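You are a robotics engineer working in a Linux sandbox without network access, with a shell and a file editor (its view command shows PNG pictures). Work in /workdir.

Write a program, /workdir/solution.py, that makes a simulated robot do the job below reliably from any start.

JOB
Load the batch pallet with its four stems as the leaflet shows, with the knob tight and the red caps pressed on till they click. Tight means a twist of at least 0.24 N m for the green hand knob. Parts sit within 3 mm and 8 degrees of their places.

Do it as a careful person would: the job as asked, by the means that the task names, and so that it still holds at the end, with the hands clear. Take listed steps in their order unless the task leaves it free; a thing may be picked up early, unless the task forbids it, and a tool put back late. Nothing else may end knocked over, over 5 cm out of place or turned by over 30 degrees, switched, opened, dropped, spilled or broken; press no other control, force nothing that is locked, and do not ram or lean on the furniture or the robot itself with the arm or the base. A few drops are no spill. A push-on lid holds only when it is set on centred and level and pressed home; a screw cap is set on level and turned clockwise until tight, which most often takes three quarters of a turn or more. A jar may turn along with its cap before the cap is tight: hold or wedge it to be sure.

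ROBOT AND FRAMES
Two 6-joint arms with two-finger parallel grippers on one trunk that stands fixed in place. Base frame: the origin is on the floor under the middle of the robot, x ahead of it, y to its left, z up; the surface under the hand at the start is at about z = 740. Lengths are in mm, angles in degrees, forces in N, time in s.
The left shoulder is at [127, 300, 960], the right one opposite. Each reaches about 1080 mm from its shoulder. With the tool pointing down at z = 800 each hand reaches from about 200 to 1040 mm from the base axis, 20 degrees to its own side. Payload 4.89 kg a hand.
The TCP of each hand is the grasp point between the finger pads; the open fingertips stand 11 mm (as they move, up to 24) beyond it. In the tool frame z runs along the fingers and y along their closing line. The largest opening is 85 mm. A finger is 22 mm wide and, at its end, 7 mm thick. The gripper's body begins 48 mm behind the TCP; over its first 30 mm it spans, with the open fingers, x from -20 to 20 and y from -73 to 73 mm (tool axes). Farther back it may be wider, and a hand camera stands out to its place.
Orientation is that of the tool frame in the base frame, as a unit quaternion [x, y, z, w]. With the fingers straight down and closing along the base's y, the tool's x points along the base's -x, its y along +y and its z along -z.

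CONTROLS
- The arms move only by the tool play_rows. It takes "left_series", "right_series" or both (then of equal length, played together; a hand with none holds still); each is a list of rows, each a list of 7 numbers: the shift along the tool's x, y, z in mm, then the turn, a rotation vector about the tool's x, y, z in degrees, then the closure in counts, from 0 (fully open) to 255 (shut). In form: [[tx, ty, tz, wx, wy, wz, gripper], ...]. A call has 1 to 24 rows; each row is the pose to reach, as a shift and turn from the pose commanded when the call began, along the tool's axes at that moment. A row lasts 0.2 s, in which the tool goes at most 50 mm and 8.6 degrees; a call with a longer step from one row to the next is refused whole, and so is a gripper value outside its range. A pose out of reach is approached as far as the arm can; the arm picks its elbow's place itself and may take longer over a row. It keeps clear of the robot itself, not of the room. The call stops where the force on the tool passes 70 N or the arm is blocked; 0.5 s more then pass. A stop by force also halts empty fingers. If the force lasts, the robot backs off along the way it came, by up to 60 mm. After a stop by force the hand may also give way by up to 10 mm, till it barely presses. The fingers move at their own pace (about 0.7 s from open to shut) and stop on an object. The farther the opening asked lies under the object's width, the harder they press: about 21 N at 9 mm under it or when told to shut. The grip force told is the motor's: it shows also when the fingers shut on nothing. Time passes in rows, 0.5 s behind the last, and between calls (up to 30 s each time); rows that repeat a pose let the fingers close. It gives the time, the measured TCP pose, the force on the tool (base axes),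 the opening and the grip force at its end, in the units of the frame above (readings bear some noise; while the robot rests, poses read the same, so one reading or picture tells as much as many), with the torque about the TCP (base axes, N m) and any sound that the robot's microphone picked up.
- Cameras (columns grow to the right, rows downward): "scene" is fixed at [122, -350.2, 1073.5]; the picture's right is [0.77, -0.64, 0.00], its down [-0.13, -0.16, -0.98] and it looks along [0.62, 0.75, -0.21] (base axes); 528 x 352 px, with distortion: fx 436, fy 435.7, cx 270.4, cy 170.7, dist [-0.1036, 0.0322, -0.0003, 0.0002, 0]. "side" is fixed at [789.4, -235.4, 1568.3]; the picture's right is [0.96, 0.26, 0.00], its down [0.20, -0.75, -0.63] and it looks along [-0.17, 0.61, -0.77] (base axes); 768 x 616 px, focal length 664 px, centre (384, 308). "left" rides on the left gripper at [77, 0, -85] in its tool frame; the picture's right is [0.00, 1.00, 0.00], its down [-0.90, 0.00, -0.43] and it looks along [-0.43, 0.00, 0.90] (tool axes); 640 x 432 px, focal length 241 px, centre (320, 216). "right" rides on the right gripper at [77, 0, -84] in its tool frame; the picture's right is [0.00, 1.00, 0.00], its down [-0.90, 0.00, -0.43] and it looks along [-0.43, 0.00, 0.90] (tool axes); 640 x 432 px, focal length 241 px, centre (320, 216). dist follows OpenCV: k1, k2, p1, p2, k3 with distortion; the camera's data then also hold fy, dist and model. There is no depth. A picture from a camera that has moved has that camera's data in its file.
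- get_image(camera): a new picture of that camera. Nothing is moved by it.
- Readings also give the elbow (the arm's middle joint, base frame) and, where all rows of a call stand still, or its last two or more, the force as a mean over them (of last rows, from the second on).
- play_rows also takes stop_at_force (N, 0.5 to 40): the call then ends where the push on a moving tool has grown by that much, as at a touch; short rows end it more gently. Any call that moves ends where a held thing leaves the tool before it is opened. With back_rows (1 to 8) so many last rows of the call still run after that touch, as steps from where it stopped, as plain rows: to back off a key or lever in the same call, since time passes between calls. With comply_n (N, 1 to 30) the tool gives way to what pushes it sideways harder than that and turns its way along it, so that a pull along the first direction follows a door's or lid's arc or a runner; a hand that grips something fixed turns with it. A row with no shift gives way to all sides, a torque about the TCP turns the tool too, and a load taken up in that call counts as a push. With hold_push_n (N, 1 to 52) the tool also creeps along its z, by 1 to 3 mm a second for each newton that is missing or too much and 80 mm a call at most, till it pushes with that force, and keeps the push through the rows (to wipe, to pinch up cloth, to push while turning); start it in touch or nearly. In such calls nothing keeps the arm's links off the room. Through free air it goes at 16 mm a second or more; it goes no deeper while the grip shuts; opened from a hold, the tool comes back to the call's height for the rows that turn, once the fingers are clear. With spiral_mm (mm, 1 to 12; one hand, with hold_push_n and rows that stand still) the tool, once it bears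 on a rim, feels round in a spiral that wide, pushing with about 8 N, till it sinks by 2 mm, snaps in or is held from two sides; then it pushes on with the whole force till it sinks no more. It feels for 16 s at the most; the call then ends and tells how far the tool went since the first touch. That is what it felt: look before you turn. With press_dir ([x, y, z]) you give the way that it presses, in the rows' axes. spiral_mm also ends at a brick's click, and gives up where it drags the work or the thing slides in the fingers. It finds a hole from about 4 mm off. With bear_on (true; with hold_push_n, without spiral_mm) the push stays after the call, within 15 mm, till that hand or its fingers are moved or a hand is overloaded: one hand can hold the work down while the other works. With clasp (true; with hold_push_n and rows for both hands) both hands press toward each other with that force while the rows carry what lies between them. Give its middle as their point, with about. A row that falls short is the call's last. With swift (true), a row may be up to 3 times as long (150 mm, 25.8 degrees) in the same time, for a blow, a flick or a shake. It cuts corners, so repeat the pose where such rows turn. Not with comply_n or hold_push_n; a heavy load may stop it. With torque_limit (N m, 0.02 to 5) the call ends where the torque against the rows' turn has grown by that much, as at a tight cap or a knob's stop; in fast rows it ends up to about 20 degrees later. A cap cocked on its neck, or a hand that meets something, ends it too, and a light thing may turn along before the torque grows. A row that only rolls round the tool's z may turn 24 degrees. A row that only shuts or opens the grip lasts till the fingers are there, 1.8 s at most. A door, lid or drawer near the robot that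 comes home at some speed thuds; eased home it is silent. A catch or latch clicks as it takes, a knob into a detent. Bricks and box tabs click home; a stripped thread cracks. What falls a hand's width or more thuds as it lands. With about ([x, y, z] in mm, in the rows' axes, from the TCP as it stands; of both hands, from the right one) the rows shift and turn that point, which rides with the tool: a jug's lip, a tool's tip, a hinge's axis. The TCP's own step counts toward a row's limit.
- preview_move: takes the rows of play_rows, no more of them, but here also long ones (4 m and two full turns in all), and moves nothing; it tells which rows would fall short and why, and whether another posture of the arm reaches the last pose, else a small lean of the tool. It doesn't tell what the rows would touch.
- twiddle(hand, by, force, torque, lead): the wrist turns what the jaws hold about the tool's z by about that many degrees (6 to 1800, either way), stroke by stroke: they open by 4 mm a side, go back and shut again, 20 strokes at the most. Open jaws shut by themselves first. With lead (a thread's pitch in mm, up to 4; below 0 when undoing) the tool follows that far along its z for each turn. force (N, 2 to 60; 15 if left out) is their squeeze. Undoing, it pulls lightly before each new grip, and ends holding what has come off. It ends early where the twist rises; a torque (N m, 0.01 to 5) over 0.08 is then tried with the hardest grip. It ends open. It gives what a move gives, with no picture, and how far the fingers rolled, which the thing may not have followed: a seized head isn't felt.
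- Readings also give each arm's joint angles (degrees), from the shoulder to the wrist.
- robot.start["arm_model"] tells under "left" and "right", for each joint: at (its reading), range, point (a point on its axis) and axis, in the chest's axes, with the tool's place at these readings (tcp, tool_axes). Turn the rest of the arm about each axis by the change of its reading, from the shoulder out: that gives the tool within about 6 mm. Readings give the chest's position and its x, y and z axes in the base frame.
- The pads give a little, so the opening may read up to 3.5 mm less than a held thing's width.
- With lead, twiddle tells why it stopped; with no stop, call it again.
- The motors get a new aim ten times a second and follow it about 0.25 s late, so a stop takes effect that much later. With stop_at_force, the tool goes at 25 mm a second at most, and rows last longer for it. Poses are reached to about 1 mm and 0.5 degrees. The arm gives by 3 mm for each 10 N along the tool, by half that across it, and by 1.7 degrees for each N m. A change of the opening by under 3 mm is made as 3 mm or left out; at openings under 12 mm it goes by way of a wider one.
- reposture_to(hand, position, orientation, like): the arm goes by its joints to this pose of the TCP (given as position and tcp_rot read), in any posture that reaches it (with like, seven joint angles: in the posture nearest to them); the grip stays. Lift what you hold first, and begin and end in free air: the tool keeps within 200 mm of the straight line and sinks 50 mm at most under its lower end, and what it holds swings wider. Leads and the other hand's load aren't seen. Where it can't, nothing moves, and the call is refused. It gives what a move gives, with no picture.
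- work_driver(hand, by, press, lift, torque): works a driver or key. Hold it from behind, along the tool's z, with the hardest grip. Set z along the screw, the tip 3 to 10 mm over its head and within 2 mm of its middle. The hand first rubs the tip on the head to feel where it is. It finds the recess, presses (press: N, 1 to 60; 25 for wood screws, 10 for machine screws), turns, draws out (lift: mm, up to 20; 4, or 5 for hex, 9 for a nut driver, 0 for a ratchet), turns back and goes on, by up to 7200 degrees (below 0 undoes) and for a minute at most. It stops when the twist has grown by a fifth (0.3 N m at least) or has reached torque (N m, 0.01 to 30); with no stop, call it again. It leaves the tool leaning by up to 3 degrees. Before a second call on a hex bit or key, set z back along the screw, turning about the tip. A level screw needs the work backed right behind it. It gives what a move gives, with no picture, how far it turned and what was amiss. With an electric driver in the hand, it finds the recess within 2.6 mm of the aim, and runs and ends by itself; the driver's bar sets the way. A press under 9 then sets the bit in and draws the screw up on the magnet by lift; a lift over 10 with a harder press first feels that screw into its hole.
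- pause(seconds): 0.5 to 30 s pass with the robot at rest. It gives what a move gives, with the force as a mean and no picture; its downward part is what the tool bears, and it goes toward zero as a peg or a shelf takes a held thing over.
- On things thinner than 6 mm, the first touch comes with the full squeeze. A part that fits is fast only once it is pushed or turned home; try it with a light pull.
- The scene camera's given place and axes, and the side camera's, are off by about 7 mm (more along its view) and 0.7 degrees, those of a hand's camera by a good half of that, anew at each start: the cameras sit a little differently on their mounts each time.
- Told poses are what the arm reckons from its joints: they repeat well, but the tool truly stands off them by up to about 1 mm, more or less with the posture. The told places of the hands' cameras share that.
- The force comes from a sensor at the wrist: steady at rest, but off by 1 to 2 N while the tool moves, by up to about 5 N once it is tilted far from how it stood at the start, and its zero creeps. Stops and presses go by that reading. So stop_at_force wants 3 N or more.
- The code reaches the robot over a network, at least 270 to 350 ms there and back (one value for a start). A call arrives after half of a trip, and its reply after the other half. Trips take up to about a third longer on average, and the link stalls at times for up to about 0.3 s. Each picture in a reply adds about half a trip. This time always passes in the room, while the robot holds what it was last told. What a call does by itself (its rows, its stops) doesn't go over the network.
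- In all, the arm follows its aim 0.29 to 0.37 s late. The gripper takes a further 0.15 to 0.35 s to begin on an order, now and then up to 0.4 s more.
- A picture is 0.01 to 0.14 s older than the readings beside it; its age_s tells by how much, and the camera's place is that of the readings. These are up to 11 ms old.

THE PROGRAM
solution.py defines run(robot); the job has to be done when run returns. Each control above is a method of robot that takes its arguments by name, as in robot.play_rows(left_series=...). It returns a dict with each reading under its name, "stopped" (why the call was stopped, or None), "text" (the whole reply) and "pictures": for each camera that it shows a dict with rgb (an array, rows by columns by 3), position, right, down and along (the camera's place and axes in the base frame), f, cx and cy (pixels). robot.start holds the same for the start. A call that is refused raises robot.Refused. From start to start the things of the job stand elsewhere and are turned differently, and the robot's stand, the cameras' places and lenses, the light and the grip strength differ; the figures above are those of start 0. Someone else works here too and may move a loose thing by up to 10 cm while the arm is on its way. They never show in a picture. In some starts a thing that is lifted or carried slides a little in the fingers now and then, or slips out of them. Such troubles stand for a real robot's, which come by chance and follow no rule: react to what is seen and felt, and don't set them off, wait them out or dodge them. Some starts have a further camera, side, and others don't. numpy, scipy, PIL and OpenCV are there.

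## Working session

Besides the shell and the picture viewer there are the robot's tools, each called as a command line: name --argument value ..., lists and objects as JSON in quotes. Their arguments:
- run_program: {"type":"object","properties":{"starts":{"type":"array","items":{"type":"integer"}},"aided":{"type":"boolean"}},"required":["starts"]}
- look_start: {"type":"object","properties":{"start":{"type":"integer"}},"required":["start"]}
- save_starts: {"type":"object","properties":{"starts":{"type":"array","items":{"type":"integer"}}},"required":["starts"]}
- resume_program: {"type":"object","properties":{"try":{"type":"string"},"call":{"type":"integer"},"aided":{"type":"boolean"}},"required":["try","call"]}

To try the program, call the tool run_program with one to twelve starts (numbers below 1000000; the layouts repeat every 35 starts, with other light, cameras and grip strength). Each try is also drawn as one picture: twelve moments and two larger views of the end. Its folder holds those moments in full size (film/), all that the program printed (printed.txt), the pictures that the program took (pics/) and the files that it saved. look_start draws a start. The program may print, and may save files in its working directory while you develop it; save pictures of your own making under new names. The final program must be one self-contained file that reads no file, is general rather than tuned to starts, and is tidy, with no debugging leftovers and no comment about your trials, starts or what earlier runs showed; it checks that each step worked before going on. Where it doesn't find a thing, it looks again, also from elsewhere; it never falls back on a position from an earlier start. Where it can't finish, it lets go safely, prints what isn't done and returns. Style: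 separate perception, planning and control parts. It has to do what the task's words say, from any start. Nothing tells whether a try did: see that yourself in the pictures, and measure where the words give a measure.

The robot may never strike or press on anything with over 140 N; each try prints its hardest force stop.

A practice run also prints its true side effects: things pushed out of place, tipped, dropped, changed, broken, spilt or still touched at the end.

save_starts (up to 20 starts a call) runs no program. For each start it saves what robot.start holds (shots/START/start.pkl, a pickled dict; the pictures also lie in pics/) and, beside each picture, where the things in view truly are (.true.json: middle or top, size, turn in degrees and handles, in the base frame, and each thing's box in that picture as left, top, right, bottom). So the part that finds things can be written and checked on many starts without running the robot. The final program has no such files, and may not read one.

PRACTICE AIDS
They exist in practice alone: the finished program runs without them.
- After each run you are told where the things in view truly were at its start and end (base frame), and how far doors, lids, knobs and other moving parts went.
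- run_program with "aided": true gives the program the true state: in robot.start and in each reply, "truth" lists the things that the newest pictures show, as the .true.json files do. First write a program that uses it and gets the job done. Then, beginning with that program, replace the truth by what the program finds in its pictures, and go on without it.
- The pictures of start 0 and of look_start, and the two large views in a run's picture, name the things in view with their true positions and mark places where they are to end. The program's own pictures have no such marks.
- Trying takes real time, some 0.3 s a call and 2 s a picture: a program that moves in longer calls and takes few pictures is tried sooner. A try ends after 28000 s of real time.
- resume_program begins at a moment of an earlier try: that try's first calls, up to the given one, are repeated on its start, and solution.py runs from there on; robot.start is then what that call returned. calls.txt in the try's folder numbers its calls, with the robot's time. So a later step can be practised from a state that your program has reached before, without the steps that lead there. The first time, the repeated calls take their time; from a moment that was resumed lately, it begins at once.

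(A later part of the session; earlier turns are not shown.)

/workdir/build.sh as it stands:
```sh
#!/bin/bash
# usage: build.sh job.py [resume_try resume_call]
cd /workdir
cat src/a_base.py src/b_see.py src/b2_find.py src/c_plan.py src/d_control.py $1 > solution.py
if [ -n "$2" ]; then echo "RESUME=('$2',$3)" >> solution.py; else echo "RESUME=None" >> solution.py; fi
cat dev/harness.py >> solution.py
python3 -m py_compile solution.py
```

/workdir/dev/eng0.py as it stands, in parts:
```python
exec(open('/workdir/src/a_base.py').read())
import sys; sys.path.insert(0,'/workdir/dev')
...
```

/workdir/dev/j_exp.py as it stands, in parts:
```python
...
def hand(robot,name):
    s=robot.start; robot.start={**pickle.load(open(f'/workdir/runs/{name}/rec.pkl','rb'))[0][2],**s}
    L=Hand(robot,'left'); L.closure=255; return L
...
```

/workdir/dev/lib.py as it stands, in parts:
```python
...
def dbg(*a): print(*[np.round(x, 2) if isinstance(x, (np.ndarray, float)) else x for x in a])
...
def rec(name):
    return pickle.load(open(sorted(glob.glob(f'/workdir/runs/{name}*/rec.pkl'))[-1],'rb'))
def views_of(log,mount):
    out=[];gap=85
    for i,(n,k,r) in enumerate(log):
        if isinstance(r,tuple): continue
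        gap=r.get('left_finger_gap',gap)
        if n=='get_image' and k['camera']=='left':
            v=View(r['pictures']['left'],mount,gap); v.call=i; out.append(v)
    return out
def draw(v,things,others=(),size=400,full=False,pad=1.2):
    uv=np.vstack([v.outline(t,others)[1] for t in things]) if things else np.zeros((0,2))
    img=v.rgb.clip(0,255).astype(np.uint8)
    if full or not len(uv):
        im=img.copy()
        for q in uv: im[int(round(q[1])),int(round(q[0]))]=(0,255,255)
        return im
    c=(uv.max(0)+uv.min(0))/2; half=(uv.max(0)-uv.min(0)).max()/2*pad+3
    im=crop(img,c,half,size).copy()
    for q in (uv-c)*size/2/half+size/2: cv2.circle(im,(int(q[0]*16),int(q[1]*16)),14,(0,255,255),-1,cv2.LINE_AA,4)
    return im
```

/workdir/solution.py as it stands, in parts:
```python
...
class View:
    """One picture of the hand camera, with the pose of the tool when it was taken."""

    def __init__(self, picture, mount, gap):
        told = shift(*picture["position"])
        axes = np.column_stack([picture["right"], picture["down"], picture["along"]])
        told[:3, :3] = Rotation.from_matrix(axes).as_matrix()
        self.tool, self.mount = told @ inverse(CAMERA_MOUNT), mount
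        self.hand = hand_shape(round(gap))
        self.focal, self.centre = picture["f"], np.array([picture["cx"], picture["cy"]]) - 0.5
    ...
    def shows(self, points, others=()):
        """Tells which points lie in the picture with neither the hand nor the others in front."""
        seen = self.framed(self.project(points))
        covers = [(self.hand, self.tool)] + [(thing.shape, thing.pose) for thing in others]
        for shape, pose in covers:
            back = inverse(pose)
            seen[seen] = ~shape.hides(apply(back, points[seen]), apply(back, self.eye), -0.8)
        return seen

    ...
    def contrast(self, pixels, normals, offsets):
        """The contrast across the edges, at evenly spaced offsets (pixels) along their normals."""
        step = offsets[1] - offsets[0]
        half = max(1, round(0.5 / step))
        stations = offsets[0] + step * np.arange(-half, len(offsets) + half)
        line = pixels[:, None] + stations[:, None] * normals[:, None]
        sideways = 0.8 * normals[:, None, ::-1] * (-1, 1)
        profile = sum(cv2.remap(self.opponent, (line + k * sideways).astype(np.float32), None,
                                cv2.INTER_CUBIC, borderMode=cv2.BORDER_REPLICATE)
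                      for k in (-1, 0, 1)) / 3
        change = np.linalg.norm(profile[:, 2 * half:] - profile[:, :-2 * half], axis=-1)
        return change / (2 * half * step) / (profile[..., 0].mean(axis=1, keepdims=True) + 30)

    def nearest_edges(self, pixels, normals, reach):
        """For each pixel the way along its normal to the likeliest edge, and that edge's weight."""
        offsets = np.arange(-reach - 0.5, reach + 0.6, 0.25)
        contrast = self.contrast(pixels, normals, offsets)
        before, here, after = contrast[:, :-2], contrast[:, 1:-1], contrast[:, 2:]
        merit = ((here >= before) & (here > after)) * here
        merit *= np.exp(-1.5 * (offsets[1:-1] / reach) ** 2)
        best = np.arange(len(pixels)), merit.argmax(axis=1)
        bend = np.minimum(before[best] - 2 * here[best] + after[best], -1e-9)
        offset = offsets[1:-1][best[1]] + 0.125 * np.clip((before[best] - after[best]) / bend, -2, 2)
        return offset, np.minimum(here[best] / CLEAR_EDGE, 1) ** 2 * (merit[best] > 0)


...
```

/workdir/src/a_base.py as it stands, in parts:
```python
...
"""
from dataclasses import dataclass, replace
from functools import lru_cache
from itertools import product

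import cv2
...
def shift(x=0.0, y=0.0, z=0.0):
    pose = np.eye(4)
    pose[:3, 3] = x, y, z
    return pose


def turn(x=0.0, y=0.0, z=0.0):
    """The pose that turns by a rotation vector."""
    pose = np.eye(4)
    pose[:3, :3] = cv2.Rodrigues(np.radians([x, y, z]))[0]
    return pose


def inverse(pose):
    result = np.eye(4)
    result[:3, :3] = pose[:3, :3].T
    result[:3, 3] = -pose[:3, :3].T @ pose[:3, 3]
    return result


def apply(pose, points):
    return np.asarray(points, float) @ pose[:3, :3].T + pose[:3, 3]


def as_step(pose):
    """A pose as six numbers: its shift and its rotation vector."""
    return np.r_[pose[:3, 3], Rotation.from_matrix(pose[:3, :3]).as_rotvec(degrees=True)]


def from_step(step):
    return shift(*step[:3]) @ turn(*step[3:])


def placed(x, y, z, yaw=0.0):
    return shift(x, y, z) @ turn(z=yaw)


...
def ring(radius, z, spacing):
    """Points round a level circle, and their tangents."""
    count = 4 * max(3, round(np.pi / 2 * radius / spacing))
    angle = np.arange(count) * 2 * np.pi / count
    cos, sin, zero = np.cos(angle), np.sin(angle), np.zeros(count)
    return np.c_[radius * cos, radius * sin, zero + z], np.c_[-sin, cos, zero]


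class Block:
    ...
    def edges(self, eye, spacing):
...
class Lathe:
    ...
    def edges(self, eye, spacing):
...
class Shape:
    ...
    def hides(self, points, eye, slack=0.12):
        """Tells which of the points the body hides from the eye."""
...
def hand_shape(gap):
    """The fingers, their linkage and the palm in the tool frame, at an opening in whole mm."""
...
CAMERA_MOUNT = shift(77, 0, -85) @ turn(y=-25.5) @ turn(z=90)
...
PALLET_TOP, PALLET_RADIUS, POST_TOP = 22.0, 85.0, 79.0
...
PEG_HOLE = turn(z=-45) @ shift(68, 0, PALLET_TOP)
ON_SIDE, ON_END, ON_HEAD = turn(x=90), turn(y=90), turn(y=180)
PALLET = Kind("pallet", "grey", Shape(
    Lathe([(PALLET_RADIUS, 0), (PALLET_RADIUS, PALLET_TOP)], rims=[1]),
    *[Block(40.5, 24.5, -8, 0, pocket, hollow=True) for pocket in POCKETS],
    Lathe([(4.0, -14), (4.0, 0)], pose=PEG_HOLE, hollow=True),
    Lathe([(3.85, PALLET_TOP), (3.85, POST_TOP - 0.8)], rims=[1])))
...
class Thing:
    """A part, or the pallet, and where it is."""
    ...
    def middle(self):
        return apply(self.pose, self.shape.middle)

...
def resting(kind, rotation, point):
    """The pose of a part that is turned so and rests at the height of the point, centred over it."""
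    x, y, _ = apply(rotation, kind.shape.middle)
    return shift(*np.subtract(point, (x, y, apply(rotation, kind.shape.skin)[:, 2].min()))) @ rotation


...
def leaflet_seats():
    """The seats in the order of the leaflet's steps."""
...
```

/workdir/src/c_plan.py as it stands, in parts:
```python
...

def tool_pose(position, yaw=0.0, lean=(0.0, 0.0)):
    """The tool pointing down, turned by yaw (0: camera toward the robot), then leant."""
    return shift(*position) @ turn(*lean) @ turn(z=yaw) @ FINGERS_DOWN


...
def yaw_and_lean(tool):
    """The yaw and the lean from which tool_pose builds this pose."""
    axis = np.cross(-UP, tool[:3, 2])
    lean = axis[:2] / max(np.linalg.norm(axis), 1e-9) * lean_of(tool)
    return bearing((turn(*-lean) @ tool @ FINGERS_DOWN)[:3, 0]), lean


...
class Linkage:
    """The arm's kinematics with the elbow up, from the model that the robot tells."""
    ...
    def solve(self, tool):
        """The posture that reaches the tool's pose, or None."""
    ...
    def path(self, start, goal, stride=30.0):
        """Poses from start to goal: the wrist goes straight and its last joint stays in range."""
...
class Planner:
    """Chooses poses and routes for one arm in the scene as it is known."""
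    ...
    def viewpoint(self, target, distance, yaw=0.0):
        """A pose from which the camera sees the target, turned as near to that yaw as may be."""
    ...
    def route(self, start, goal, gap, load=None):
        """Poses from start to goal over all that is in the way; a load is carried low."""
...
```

```bash
cd /workdir && cat > src/b_see.py <<'E'


# =================================================================================================
# Perception: the hand camera's views, and fitting the shapes to their edges
# =================================================================================================

CLEAR_EDGE = 0.08  # contrast per pixel, relative to the brightness around, of a trusted edge
DIRECTIONS = 8  # edge directions that a search tells apart

# How far a fit may shift and turn a thing, along and about three axes.
ON_TABLE = (5.0, 5.0, 0.0, 0.0, 0.0, 20.0)
ANYHOW = (5.0, 5.0, 5.0, 15.0, 15.0, 20.0)

# The map of the table: its first cell, the width of a cell and the number of cells along x and y.
MAP_ORIGIN, CELL, MAP_SHAPE = np.array([100.0, -350.0]), 2.0, (576, 726)


def cells(points):
    """The map's indices for these points."""
    index = np.rint((np.asarray(points)[..., :2] - MAP_ORIGIN) / CELL).astype(np.int32)
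    return tuple(np.moveaxis(np.clip(index, 0, np.subtract(MAP_SHAPE, 1, dtype=np.int32)), -1, 0))


def round_brush(radius):
    steps = np.arange(-(radius // CELL), radius // CELL + 1) * CELL
    return np.uint8(np.hypot(*np.meshgrid(steps, steps)) <= radius + CELL / 2)


class Camera:
    """What all views share and calibration refines: the mount, and how the bare table looks."""

    def __init__(self):
        self.mount = CAMERA_MOUNT.copy()
        self.wood = np.zeros(3)


class View:
    """One picture of the hand camera, with the pose of the tool when it was taken."""

    def __init__(self, picture, camera, gap):
        told = shift(*picture["position"])
        axes = np.column_stack([picture["right"], picture["down"], picture["along"]])
        told[:3, :3] = Rotation.from_matrix(axes).as_matrix()
        self.tool, self.camera = told @ inverse(CAMERA_MOUNT), camera
        self.hand = hand_shape(round(gap))
        self.focal, self.centre = picture["f"], np.array([picture["cx"], picture["cy"]]) - 0.5
        rgb = np.asarray(picture["rgb"], np.float32)
        if "dist" in picture:
            lens = np.array([[self.focal, 0, self.centre[0]], [0, picture["fy"], self.centre[1]],
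                             [0, 0, 1]])
            rgb = cv2.undistort(rgb, lens, np.asarray(picture["dist"]), None, self.matrix)
        self.size = np.array(rgb.shape[1::-1])
        red, green, blue = np.moveaxis(cv2.GaussianBlur(rgb, (0, 0), 0.6), -1, 0)
        self.opponent = np.dstack([(red + green + blue) / 3, 1.3 * (red - green),
                                   1.3 * (blue - (red + green) / 2)])
        red, green, blue = np.log(np.array([red, green, blue]) + 6)
        self.tint = np.dstack([red - green, blue - green, (red + green + blue) / 3])

    @property
    def matrix(self):
        return np.array([[self.focal, 0, self.centre[0]], [0, self.focal, self.centre[1]], [0, 0, 1]])

    @property
    def pose(self):
        return self.tool @ self.camera.mount

    @property
    def eye(self):
        return self.pose[:3, 3]

    def project(self, points, mount_step=np.eye(4)):
        local = apply(inverse(self.pose @ mount_step), points)
        return self.centre + self.focal * local[..., :2] / np.maximum(local[..., 2:], 1e-3)

    def framed(self, pixels, margin=4):
        return np.all((pixels > margin) & (pixels < self.size - 1 - margin), axis=-1)

    def shows(self, points, others=()):
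        """Tells which points lie in the picture with neither the hand nor the others in front."""
        seen = self.framed(self.project(points))
        for shape, pose in [(self.hand, self.tool)] + [(thing.shape, thing.pose) for thing in others]:
            back = inverse(pose)
            seen[seen] = ~shape.hides(apply(back, points[seen]), apply(back, self.eye), -0.8)
        return seen

    def uncovered(self, things):
        """The pixels that show neither the hand nor one of the things."""
        mask = np.ones(self.size[::-1], np.uint8)
        for shape, pose in [(self.hand, self.tool)] + [(thing.shape, thing.pose) for thing in things]:
            for solid in shape.solids:
                points = apply(pose, solid)
                points = points[(points - self.eye) @ self.pose[:3, 2] > 10]
                if len(points):
                    cv2.fillConvexPoly(mask, cv2.convexHull(np.int32(self.project(points) + 0.5)), 0)
        return cv2.erode(mask, np.ones((5, 5), np.uint8)) > 0

    def coloured(self, colour):
        """The pixels of this colour, judged against the table's wood; "ground" includes its tape."""
        redder, bluer, lighter = np.moveaxis(self.tint - np.float32(self.camera.wood), -1, 0)
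        neutral = (abs(redder + 0.16) < 0.11) & (abs(bluer - 0.26) < 0.14)
        return {"ground": (abs(redder + 0.01) < 0.11) & (bluer < 0.11),
                "grey": neutral & (lighter > -0.85),
                "black": neutral & (lighter < -0.6),
                "blue": (redder < -0.27) & (bluer > 0.46),
                "green": (redder < -0.38) & (bluer < 0.33),
                "red": redder > 0.38,
                "yellow": (abs(redder) < 0.22) & (bluer < -0.2)}[colour]

    def on_map(self, image, z):
        """The image as it falls on the map at height z; zero where it is seen only at a graze."""
        plane = np.array([[0, CELL, MAP_ORIGIN[0]], [CELL, 0, MAP_ORIGIN[1]], [0, 0, z], [0, 0, 1]])
        mapped = cv2.warpPerspective(np.float32(image), self.matrix @ inverse(self.pose)[:3] @ plane,
                                     MAP_SHAPE[::-1], flags=cv2.INTER_NEAREST | cv2.WARP_INVERSE_MAP)
        row, column = (self.eye[:2] - MAP_ORIGIN) / CELL
        reach = 2 * (self.eye[2] - z) / CELL
        return mapped * cv2.circle(np.zeros(MAP_SHAPE, np.uint8), (int(column), int(row)),
                                   int(reach), 1, -1)

    def outline(self, things, others=(), spacing=2.5):
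        """The visible edge points of the things, their pixels and the edges' normals there."""
        points, tangents = [], []
        for thing in things:
            scale = np.linalg.norm(thing.middle - self.eye) / self.focal
            spots, ways = thing.shape.edges(apply(inverse(thing.pose), self.eye), spacing * scale)
            spots = apply(thing.pose, spots)
            seen = self.shows(spots, [other for other in {*others, *things} if other is not thing])
            points.append(spots[seen])
            tangents.append(ways[seen] @ thing.pose[:3, :3].T)
        points = np.vstack(points)
        pixels = self.project(points)
        along = self.project(points + 0.1 * np.vstack(tangents)) - pixels
        along /= np.maximum(np.linalg.norm(along, axis=1), 1e-9)[:, None]
        return points, pixels, along[:, ::-1] * (-1, 1)

    def contrast(self, pixels, normals, offsets):
        """The contrast across the edges, at evenly spaced offsets (pixels) along their normals."""
        step = offsets[1] - offsets[0]
        half = max(1, round(0.5 / step))
        stations = offsets[0] + step * np.arange(-half, len(offsets) + half)
        line = pixels[:, None] + stations[:, None] * normals[:, None]
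        sideways = 0.8 * normals[:, None, ::-1] * (-1, 1)
        profile = sum(cv2.remap(self.opponent, (line + k * sideways).astype(np.float32), None,
                                cv2.INTER_CUBIC, borderMode=cv2.BORDER_REPLICATE)
                      for k in (-1, 0, 1)) / 3
        change = np.linalg.norm(profile[:, 2 * half:] - profile[:, :-2 * half], axis=-1)
        return change / (2 * half * step) / (profile[..., 0].mean(axis=1, keepdims=True) + 30)

    def nearest_edges(self, pixels, normals, reach):
        """For each pixel the way along its normal to the likeliest edge, and that edge's weight."""
        offsets = np.arange(-reach - 0.5, reach + 0.6, 0.25)
        contrast = self.contrast(pixels, normals, offsets)
        before, here, after = contrast[:, :-2], contrast[:, 1:-1], contrast[:, 2:]
        merit = ((here >= before) & (here > after)) * here
        merit *= np.exp(-1.5 * (offsets[1:-1] / reach) ** 2)
        best = np.arange(len(pixels)), merit.argmax(axis=1)
        bend = np.minimum(before[best] - 2 * here[best] + after[best], -1e-9)
        offset = offsets[1:-1][best[1]] + 0.125 * np.clip((before[best] - after[best]) / bend, -2, 2)
        return offset, np.minimum(here[best] / CLEAR_EDGE, 1) ** 2 * (merit[best] > 0)

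    @cached_property
    def edge_maps(self):
        """For each direction, how surely an edge with that normal runs by each pixel (0 to 255)."""
        dx, dy = (cv2.Sobel(self.opponent, cv2.CV_32F, *order, scale=1 / 8) for order in ((1, 0), (0, 1)))
        xx, xy, yy = (np.sum(a * b, axis=-1) for a, b in ((dx, dx), (dx, dy), (dy, dy)))
        clear = (CLEAR_EDGE * (self.opponent[..., 0] + 30)) ** 2
        maps = []
        for angle in np.arange(DIRECTIONS, dtype=np.float32) * np.pi / DIRECTIONS:
            across = np.cos(angle) ** 2 * xx + np.sin(2 * angle) * xy + np.sin(angle) ** 2 * yy
            sure = np.minimum(across / clear, 1) * (across / (xx + yy + 1e-6)) ** 3
            maps.append(0.6 * cv2.dilate(sure, np.ones((3, 3), np.uint8)) + 0.4 * sure)
        return np.uint8(255 * np.clip(maps, 0, 1))

    def matches(self, things, others, shifts):
        """For each shift of the things, how many of their edge points meet edges, and of how many."""
        points, _, normals = self.outline(things, others, spacing=3.5)
        direction = np.rint(np.arctan2(normals[:, 1], normals[:, 0]) / np.pi * DIRECTIONS)
        lens = self.matrix @ inverse(self.pose)[:3]
        u, v, w = (np.float32(points @ row[:3] + row[3])[:, None] + np.float32(shifts @ row[:3])
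                   for row in lens)
        column = np.clip(u / w + 0.5, 0, self.size[0] - 1).astype(int)
        row = np.clip(v / w + 0.5, 0, self.size[1] - 1).astype(int)
        met = self.edge_maps[direction.astype(int)[:, None] % DIRECTIONS, row, column]
        return met.sum(axis=0) / 255, len(points)


@dataclass
class Match:
    """How well a shape agrees with the views: the share of its edge points found, of so many."""
    share: float = 0.0
    count: int = 0

    @property
    def merit(self):
        return self.count * (self.share - 0.55)


def fit(things, views, others=(), spread=ON_TABLE, axes=np.eye(4), reaches=(4, 2.5, 1.5),
        mount_spread=(0.0,) * 6):
    """Moves the things, as one body, onto the edges in the views and returns their Match.

    spread tells how far they may shift and turn along the axes of the pose given as axes, and
    reaches how many pixels off an edge may lie in each round. With a mount_spread the camera's
    mount is fitted too.
    """
    spread = np.r_[spread, mount_spread]
    free = np.flatnonzero(spread)
    nudges = 1e-2 * np.eye(12)[free]
    pivot = shift(*(things[0].middle - axes[:3, 3])) @ axes
    camera, first_mount = views[0].camera, views[0].camera.mount
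    first_poses, total, match = [thing.pose for thing in things], np.zeros(12), Match()
    for reach in reaches:
        slopes, offsets, weights = [], [], []
        for view in views:
            points, pixels, normals = view.outline(things, others)
            if len(points) < 8:
                continue
            offset, weight = view.nearest_edges(pixels, normals, reach)
            moved = [view.project(apply(pivot @ from_step(nudge[:6]) @ inverse(pivot), points),
                                  from_step(nudge[6:])) for nudge in nudges]
            slopes.append(np.sum((np.array(moved) - pixels) * normals, axis=-1).T / 1e-2)
            offsets.append(offset)
            weights.append(weight)
        if not slopes:
            return Match()
        slopes, offsets, weights = map(np.concatenate, (slopes, offsets, weights))
        step, prior = np.zeros(len(free)), 1 / spread[free] ** 2
        for softness in (reach, reach / 2, reach / 3, reach / 4, reach / 4):
            trust = weights / (1 + ((offsets - slopes @ step) / softness) ** 2)
            step = np.linalg.solve(slopes.T @ (slopes * trust[:, None]) + np.diag(prior),
                                   slopes.T @ (trust * offsets) - prior * total[free])
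        total[free] += step
        for thing, pose in zip(things, first_poses):
            thing.pose = pivot @ from_step(total[:6]) @ inverse(pivot) @ pose
        camera.mount = first_mount @ from_step(total[6:])
        match = Match(float(np.mean(weights * (abs(offsets - slopes @ step) < 0.9))), len(offsets))
    return match


def seek(kind, poses, shifts, views, others=(), tries=4, **fitting):
    """Tries each pose at each shift, fits the likeliest few, and returns the best Thing and Match."""
    guesses = []
    for pose in poses:
        met, count = zip(*(view.matches([Thing(kind, pose)], others, shifts) for view in views))
        met = np.sum(met, axis=0)
        guesses.append((met.max() - 0.5 * sum(count), shift(*shifts[met.argmax()]) @ pose))
    guesses.sort(key=lambda guess: -guess[0])
    things = [Thing(kind, pose) for _, pose in guesses[:tries]]
    return max(((thing, fit([thing], views, others, **fitting)) for thing in things),
               key=lambda result: result[1].merit if result[1].count else -np.inf)


def shifts_within(radius, step=2.0, axes=np.eye(3)[:2]):
    """A grid of shifts along two axes that fills a circle."""
    steps = np.arange(-(radius // step), radius // step + 1) * step
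    grid = np.array(list(product(steps, steps)))
    return grid[np.hypot(*grid.T) <= radius] @ axes
E
cat > src/b2_find.py <<'E'


# =================================================================================================
# Perception: the scene, and finding things in it
# =================================================================================================

class Floor:
    """Where the table is bare, and where something unknown covers it."""

    CLUTTER = 28.0  # the height allowed for trays and the like
    RAMP = 1.9  # the slope allowed for what closes off the table at the back: leaflet and wall

    def __init__(self):
        self.bare, self.covered = np.zeros((2, *MAP_SHAPE), bool)

    def note(self, view, table, things):
        uncovered = view.uncovered(things)
        ground = cv2.erode(np.uint8(view.coloured("ground")), np.ones((3, 3), np.uint8)) > 0
        bare = np.uint8(view.on_map(uncovered & ground, table))
        self.bare |= cv2.morphologyEx(bare, cv2.MORPH_OPEN, round_brush(4)) > 0
        self.covered |= view.on_map(uncovered & ~view.coloured("ground"), table) > 0

    def clutter(self):
        """The map of the heights above the table that the unknown things may have."""
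        solid = cv2.morphologyEx(np.uint8(self.covered & ~self.bare), cv2.MORPH_OPEN, round_brush(4))
        _, labels, stats, _ = cv2.connectedComponentsWithStats(np.uint8(self.bare))
        table = self.bare & (stats[labels, cv2.CC_STAT_AREA] > 0.2 * self.bare.sum())
        behind = np.cumsum(table[::-1], axis=0)[::-1] == 0
        depth = np.cumsum(np.cumsum(behind * solid, axis=0) > 0, axis=0) * CELL
        return np.float32(np.maximum(self.CLUTTER * solid, np.minimum(self.RAMP * depth, 400)))


class Scene:
    """All that is known of the workplace."""

    def __init__(self):
        self.table = 740.0
        self.floor = Floor()
        self.shelf = None  # the corner of the shelf that stands to the left of the arm
        self.pallet = None
        self.seats = leaflet_seats()
        self.loose = []

    @property
    def assembly(self):
        """The pallet and the parts that are in their seats."""
        return [thing for thing in [self.pallet] + [seat.part for seat in self.seats] if thing]

    @property
    def things(self):
        return self.assembly + self.loose

    def pose_of(self, seat):
        """Where the seat's part belongs: on the part that it goes on, as that was seen to sit."""
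        pose = self.pallet.pose @ seat.pose
        if seat.base:
            base = seat.base.part
            point = apply(base.pose, (0, 0, seat.pose[2, 3] - seat.base.pose[2, 3]))
            pose = placed(*point[:2], pose[2, 3], base.yaw)
        return pose

    def missing(self):
        """The kinds of which fewer parts are known than the seats need, with the shortfall."""
        return Counter(seat.kind for seat in self.seats) - Counter(thing.kind for thing in self.things)

    def shelf_distance(self, points):
        if self.shelf is None:
            return np.full(len(points), np.inf)
        return np.hypot(np.maximum(points[:, 0] - self.shelf[0], 0),
                        np.maximum(self.shelf[1] - points[:, 1], 0))


def find_shelf(views):
    """The near corner of the shelf's upright, or None.

    Each face of the upright has a row of slots, and only on the row's true vertical line do the
    views agree about their pattern.
    """
    xs, ys, zs = np.arange(-20, 420, 2.0), np.arange(500, 800, 2.0), np.arange(640, 960, 4.0)
    agreement = np.zeros((len(xs), len(ys)), np.float32)
    brightness = [np.ascontiguousarray(view.tint[..., 2]) for view in views]
    for index, x in enumerate(xs):
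        points = np.stack(np.broadcast_arrays(x, ys[:, None], zs), axis=-1)
        patterns = []
        for view, image in zip(views, brightness):
            line = cv2.remap(image, np.float32(view.project(points)), None, cv2.INTER_LINEAR,
                             borderValue=np.nan)
            pattern = line[:, 4:-4] - (line[:, :-8] + line[:, 8:]) / 2
            patterns.append(np.clip(np.nan_to_num(pattern), -0.5, 0.5))
        agreement[index] = np.min([np.mean(a * b, axis=1) for a, b in combinations(patterns, 2)], axis=0)
    agreement = cv2.dilate(agreement, np.ones((3, 3), np.uint8))
    both_rows = agreement[:-10, 10:] + agreement[10:, :-10].clip(0) * 0
    both_rows = agreement[:-10, :-10] + agreement[10:, 10:]
    row, column = np.unravel_index(cv2.blur(both_rows, (3, 3)).argmax(), both_rows.shape)
    dbg('shelf', both_rows.max(), agreement[row, column], agreement[row + 10, column + 10])
    return np.array([xs[row + 10], ys[column]]) if both_rows.max() > 0.1 else None


def wood_tint(views, table):
    """How the bare table looks: the commonest tint of its middle."""
    grid = np.array(list(product(range(450, 760, 5), range(0, 800, 5), [table])))
    tints = []
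    for view in views:
        pixels = view.project(grid)
        columns, rows = np.int32(pixels[view.framed(pixels)].T)
        tints.append(view.tint[rows, columns][view.uncovered(())[rows, columns]])
    return np.median(np.vstack(tints), axis=0)


def votes(views, masks, z, things):
    """For each cell of the map at height z, the share of the views whose mask shows there."""
    uncovered = [view.uncovered(things) for view in views]
    shown = sum(view.on_map(free, z) for view, free in zip(views, uncovered))
    hits = sum(view.on_map(mask & free, z) for view, mask, free in zip(views, masks, uncovered))
    return hits / np.maximum(shown, min(2, len(views)))


def nearest_views(views, point, count=4):
    showing = [view for view in views if view.shows(np.array([point]))[0]]
    return sorted(showing, key=lambda view: np.linalg.norm(view.eye - point))[:count]


def find_pallet(views, table):
    """The pallet, turned as its peg hole tells, or None."""
    solid = votes(views, [~view.coloured("ground") for view in views], table + PALLET_TOP, ())
    outer = np.float32(round_brush(PALLET_RADIUS + 25))
    inner = np.float32(round_brush(PALLET_RADIUS - 1))
    inner = np.pad(inner, (len(outer) - len(inner)) // 2)
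    roundness = cv2.filter2D(solid, -1, inner / inner.sum() - (outer - inner) / (outer - inner).sum())
    centre = MAP_ORIGIN + CELL * np.array(np.unravel_index(roundness.argmax(), MAP_SHAPE))
    views = nearest_views(views, (*centre, table + PALLET_TOP), 3)
    if roundness.max() < 0.55 or not views:
        return None
    poses = [placed(*centre, table, yaw) for yaw in range(0, 90, 5)]
    pallet, match = seek(PALLET, poses, shifts_within(12), views, reaches=(6, 4, 2.5, 1.5))
    dbg('pallet', roundness.max(), match)
    turn_to_peg_hole(pallet, views)
    return pallet


def turn_to_peg_hole(pallet, views):
    """Of the four quarter turns that suit the pockets, takes the one with a dark spot at the hole."""
    def darkness(pose):
        total = 0.0
        for view, (radius, sign) in product(views, ((1.0, -1), (2.5, -1), (6.5, 2))):
            pixels = view.project(apply(pose @ PEG_HOLE, ring(radius, 0, 2)[0]))
            shades = cv2.remap(view.tint, np.float32([pixels]), None, cv2.INTER_LINEAR,
                               borderMode=cv2.BORDER_REPLICATE)[0, :, 2]
            total += sign * np.median(shades) * view.shows(apply(pose @ PEG_HOLE, [(0, 0, 0)]))[0]
        return total

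    dbg('hole', np.array([darkness(pallet.pose @ turn(z=yaw)) for yaw in range(0, 360, 90)]))
    pallet.pose = max((pallet.pose @ turn(z=yaw) for yaw in range(0, 360, 90)), key=darkness)


def likely_spots(kind, views, scene, thorough):
    """Points on the table, and on the pallet, where the views agree on the kind's colour.

    Only a thorough search takes in patches that are too large for the kind.
    """
    masks = [view.coloured(kind.colour) for view in views]
    known = [thing for thing in scene.things if thing is not scene.pallet]
    patches = votes(views, masks, scene.table + 7, known + [scene.pallet]) > 0.38
    patches &= cv2.blur(np.float32(scene.floor.bare), (41, 41)) > 0.12
    levels = [(scene.table, patches)]
    if thorough:
        deck = np.zeros(MAP_SHAPE, np.uint8)
        deck[cells(scene.pallet.middle)] = 1
        deck = cv2.dilate(deck, round_brush(PALLET_RADIUS)) > 0
        top = scene.table + PALLET_TOP
        levels.append((top, deck & (votes(views, masks, top + 10, known) > 0.38)))
    spots = []
    for level, patches in levels:
        count, labels, stats, _ = cv2.connectedComponentsWithStats(np.uint8(patches))
        for label in range(1, count):
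            extent = stats[label, [cv2.CC_STAT_WIDTH, cv2.CC_STAT_HEIGHT]].max() * CELL
            large = extent > 2 * kind.shape.radius + 20
            if stats[label, cv2.CC_STAT_AREA] < 6 or (large and not thorough):
                continue
            points = MAP_ORIGIN + CELL * np.argwhere(labels == label)
            if not large:
                spots.append(np.r_[points.mean(axis=0), level])
            while large and len(points):
                near = np.hypot(*(points - points[0]).T) < 0.8 * kind.shape.radius
                spots.append(np.r_[points[near].mean(axis=0), level])
                points = points[np.hypot(*(points - spots[-1][:2]).T) > 0.8 * kind.shape.radius]
    return spots


def rest_poses(kind, tumbles, point):
    """Poses of a part that rests at the point in one of these ways, at every yaw that matters."""
    poses = []
    for tumble in tumbles:
        on_axis = abs(tumble[2, 2]) > 0.9
        period = 360 if not on_axis else 180 if kind.oblong else 1
        poses += [resting(kind, turn(z=yaw) @ tumble, point) for yaw in range(0, period, 12)]
    return poses


def identify(kind, spot, views, others, reach):
    """The part of this kind that best explains the views about the spot, and its Match."""
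    upright, tumbled = [np.eye(4)], list(kind.tumbles)
    results = [seek(kind, rest_poses(kind, upright, spot), shifts_within(reach), views, others)]
    if results[0][1].share > 0.8:
        tumbled, spot = [t for t in tumbled if t is ON_HEAD], np.r_[results[0][0].middle[:2], spot[2]]
    else:
        reach = max(reach, 0.85 * kind.shape.radius)
    for tumble in tumbled:
        results.append(seek(kind, rest_poses(kind, [tumble], spot), shifts_within(reach), views,
                            others, tries=3))
    dbg('   identify', kind.name, spot, [(round(m.share, 2), m.count) for t, m in results])
    return max(results, key=lambda result: result[1].merit if result[1].count else -np.inf)
E
python3 - <<'E'
s=open('/workdir/src/b2_find.py').read()
s=s.replace("    both_rows = agreement[:-10, 10:] + agreement[10:, :-10].clip(0) * 0\n","")
open('/workdir/src/b2_find.py','w').write(s)
s=open('/workdir/src/a_base.py').read()
s=s.replace('''from dataclasses import dataclass, replace
from functools import lru_cache
from itertools import product
''','''from collections import Counter
from dataclasses import dataclass, replace
from functools import cached_property, lru_cache
from itertools import combinations, product
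''')
open('/workdir/src/a_base.py','w').write(s)
E
cat > src/d_control.py <<'E'


# =================================================================================================
# Control: the hand's moves
# =================================================================================================

TOUCH = 4.0  # the push at which a feeling move ends


class Trouble(Exception):
    """A step did not work out."""


class Hand:
    """One hand. It keeps track of the commanded pose, since rows are relative to that."""

    def __init__(self, robot, side):
        self.robot, self.side = robot, side
        self.linkage, self.camera = Linkage(robot.start, side), Camera()
        self.reply, self.bias, self.closure, self.looks = robot.start, np.zeros(3), 0.0, 0
        self.aim = self.pose

    @property
    def pose(self):
        """The tool's measured pose."""
        pose = shift(*(self.reply[self.side + "_position"] + self.bias))
        pose[:3, :3] = Rotation.from_quat(self.reply[self.side + "_tcp_rot"]).as_matrix()
        return pose

    @property
    def gap(self):
        return self.reply[self.side + "_finger_gap"]

    @property
    def twist(self):
        """The torque against a clockwise turn, as seen from above."""
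        return self.reply[self.side + "_ft_torque"][2]

    def note(self, reply, aim=None):
        """Takes in a reply; where the tool isn't at the aim, its measured pose becomes the aim."""
        self.reply = reply
        miss = None if aim is None else as_step(inverse(aim) @ self.pose)
        if miss is None or np.linalg.norm(miss[:3]) > 1.6 or np.linalg.norm(miss[3:]) > 0.7:
            aim, self.looks = self.pose, 0
        self.aim = aim
        if "left the tool" in (reply["stopped"] or ""):
            raise Trouble("the part slipped out of the fingers")

    def play(self, poses, **options):
        """Plays rows through the poses and tells whether they ran to their end."""
        stations = []
        for last, pose in zip([self.aim] + poses, poses):
            step = as_step(inverse(last) @ pose)
            count = int(max(np.linalg.norm(step[:3]) / 44, np.linalg.norm(step[3:]) / 8.2)) + 1
            stations += [last @ from_step(step * k / count) for k in range(1, count + 1)]
        while stations:
            step = as_step(inverse(self.aim) @ stations[0])
            if np.linalg.norm(step[:3]) > 49 or np.linalg.norm(step[3:]) > 8.5:
                return self.play(stations, **options)
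            batch, stations = stations[:20], stations[20:]
            rows = [[*as_step(inverse(self.aim) @ pose).tolist(), self.closure] for pose in batch]
            reply = self.robot.play_rows(**{self.side + "_series": rows}, **options)
            self.note(reply, None if reply["stopped"] or "hold_push_n" in options else batch[-1])
            if reply["stopped"]:
                return False
        return True

    def follow(self, poses):
        """Moves through free air."""
        if not self.play(poses):
            raise Trouble(f"a move was stopped: {self.reply['stopped']}")
        if np.linalg.norm(self.pose[:3, 3] - poses[-1][:3, 3]) > 4:
            raise Trouble("the arm fell short of a pose")

    def move(self, goal, stride=30.0):
        self.follow(self.linkage.path(self.aim, goal, stride))

    def feel(self, goal, stride=1.2, force=TOUCH):
        """Goes straight to the goal in short rows, or as far as the first touch."""
        step = as_step(inverse(self.aim) @ goal)
        count = int(np.linalg.norm(step[:3]) / stride) + 1
        return self.play([self.aim @ from_step(step * k / count) for k in range(1, count + 1)],
                         stop_at_force=force)

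    def press(self, force, **options):
        """Pushes straight down with this force and tells whether something clicked home."""
        down = (-self.aim[2, :3]).tolist()
        self.play([self.aim] * 8, hold_push_n=force, press_dir=down, **options)
        return any(word in str(self.reply.get("heard")) for word in ("snap", "click"))

    def open_to(self, gap):
        self.closure = float(np.clip(round(255 * (1 - gap / 85)), 0, 255))
        self.play([self.aim])

    def twiddle(self, angle, **options):
        """Turns what the jaws hold; they end open."""
        self.note(self.robot.twiddle(hand=self.side, by=angle, **options))
        self.closure = float(np.clip(round(255 * (1 - self.gap / 85)), 0, 255))

    def look(self):
        """Takes a picture. Its pose is steadier than the readings, and so corrects them."""
        picture = self.robot.get_image(camera=self.side)["pictures"][self.side]
        view = View(picture, self.camera, self.gap)
        self.bias += 0.5 * (view.tool[:3, 3] - self.pose[:3, 3])
        miss = as_step(inverse(self.aim) @ view.tool)
        self.looks += 1
        self.aim = self.aim @ from_step(miss * max(1 / self.looks, 0.3))
        return view
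E
cat > dev/j_survey.py <<'E'

def run(robot):
    R=Hand(robot,'right'); L=Hand(robot,'left'); S=Scene(); P=Planner(L.linkage,S)
    R.move(tool_pose((430,-400,1100)),40)
    V=[]
    for pos,yaw,lean in (((560,400,1060),60,(15,25)),((450,370,1060),45,(15,15)),((350,330,1060),45,(15,15))):
        L.move(tool_pose(pos,yaw,lean),40); V.append(L.look())
    S.shelf=find_shelf(V); dbg('shelf',S.shelf)
    def go(g):
        r=P.route(L.aim,g,L.gap)
        if r is None: dbg('no route'); return False
        L.follow(r)
        t=[l for l in L.reply['text'].split('\n') if 'lean' in l]
        if t: dbg(t)
        return True
    V=[]
    for k,y in enumerate((50,290,530,770)):
        for x in (420,620,820)[::1-2*(k%2)]:
            g=P.viewpoint(np.array([x,y,740.]),325)
            dbg(x,y,None if g is None else np.r_[g[:3,3],yaw_and_lean(g)[0],yaw_and_lean(g)[1]])
            if g is not None and go(g): V.append(L.look())
    L.camera.wood=wood_tint(V,740); dbg('wood',L.camera.wood)
    S.pallet=find_pallet(V,740)
    for v in V: S.floor.note(v,740,S.things)
    C=[]
    for yaw in (-90,0,90):
        g=P.viewpoint(apply(S.pallet.pose,(0,0,22)),225,yaw); dbg(np.r_[g[:3,3],yaw_and_lean(g)[0],yaw_and_lean(g)[1]]); go(g); C.append(L.look())
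    m=fit([S.pallet],C+nearest_views(V,S.pallet.middle,6),spread=(5,5,1.5,0,0,10),reaches=(9,7,5,3,2,1.5),mount_spread=(4,4,4,1,1,1))
    dbg('calib',m,as_step(inverse(CAMERA_MOUNT)@L.camera.mount),S.pallet.pose[:3,3],S.pallet.yaw)
E
sed -i 's/def views_of(log,mount)/def views_of(log,mount)/; s/v.outline(t,others)/v.outline([t],others)/; s/    img=v.rgb.clip(0,255).astype(np.uint8)/    img=v.rgb/; s/v.call=i;/v.call=i; v.rgb=np.asarray(r["pictures"]["left"]["rgb"]);/' dev/lib.py
./build.sh dev/j_survey.py && python3 - <<'E'
exec(open('/workdir/dev/lib.py').read())
import time
for n in ('006_start0','006_start10','006_start12','006_start20','006_start32','006_start4'):
    V=views_of(rec(n),Camera()); t=time.time(); print(n,len(V),find_shelf(V[:3]),round(time.time()-t,1))
E
```

```text
shelf 0.3500318 0.20872433 0.14130747
006_start0 6 [200. 600.] 0.3
shelf 0.37948564 0.19105223 0.18843341
006_start10 6 [ 48. 698.] 0.3
shelf 0.2787482 0.14009956 0.13864864
006_start12 6 [150. 600.] 0.2
shelf 0.30090126 0.137895 0.16147986
006_start20 6 [ 52. 602.] 0.2
shelf 0.19186017 0.1790736 0.012786569
006_start32 6 [306. 598.] 0.2
shelf 0.35045898 0.21473831 0.13558343
006_start4 6 [248. 548.] 0.2
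```

```bash
cd /workdir; ls; ls src dev runs | head -80; cat build.sh; wc -l src/*.py dev/*.py
```

```text
__pycache__
build.sh
dev
pics
runs
shots
solution.py
src
start0
dev:
a.png
b.png
c.png
colours.py
dims1.py
dims2.py
dims3.py
eng0.py
harness.py
j_exp.py
j_hand.py
j_mech.py
j_mech2.py
j_post.py
j_post2.py
j_survey.py
l1.png
l2.png
l3.png
lib.py
m1.png
montage.py
par0.pkl
post_check.py
util.py

runs:
003_start0
004_start0
005_start0
006_start0
006_start10
006_start12
006_start20
006_start32
006_start4
007_start4
008_start24
009_start20
009_start24
009_start27
010_start24
011_start24
012_start24
013_start24
014_start24

src:
a_base.py
b2_find.py
b_see.py
c_plan.py
d_control.py
#!/bin/bash
# usage: build.sh job.py [resume_try resume_call]
cd /workdir
cat src/a_base.py src/b_see.py src/b2_find.py src/c_plan.py src/d_control.py $1 > solution.py
if [ -n "$2" ]; then echo "RESUME=('$2',$3)" >> solution.py; else echo "RESUME=None" >> solution.py; fi
cat dev/harness.py >> solution.py
python3 -m py_compile solution.py
  357 src/a_base.py
  211 src/b2_find.py
  256 src/b_see.py
  289 src/c_plan.py
  108 src/d_control.py
   23 dev/colours.py
   13 dev/dims1.py
   22 dev/dims2.py
   30 dev/dims3.py
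   61 dev/eng0.py
   37 dev/harness.py
   19 dev/j_exp.py
   10 dev/j_hand.py
   65 dev/j_mech.py
  109 dev/j_mech2.py
   10 dev/j_post.py
   15 dev/j_post2.py
   29 dev/j_survey.py
   26 dev/lib.py
   11 dev/montage.py
    8 dev/post_check.py
   28 dev/util.py
 1737 total
```

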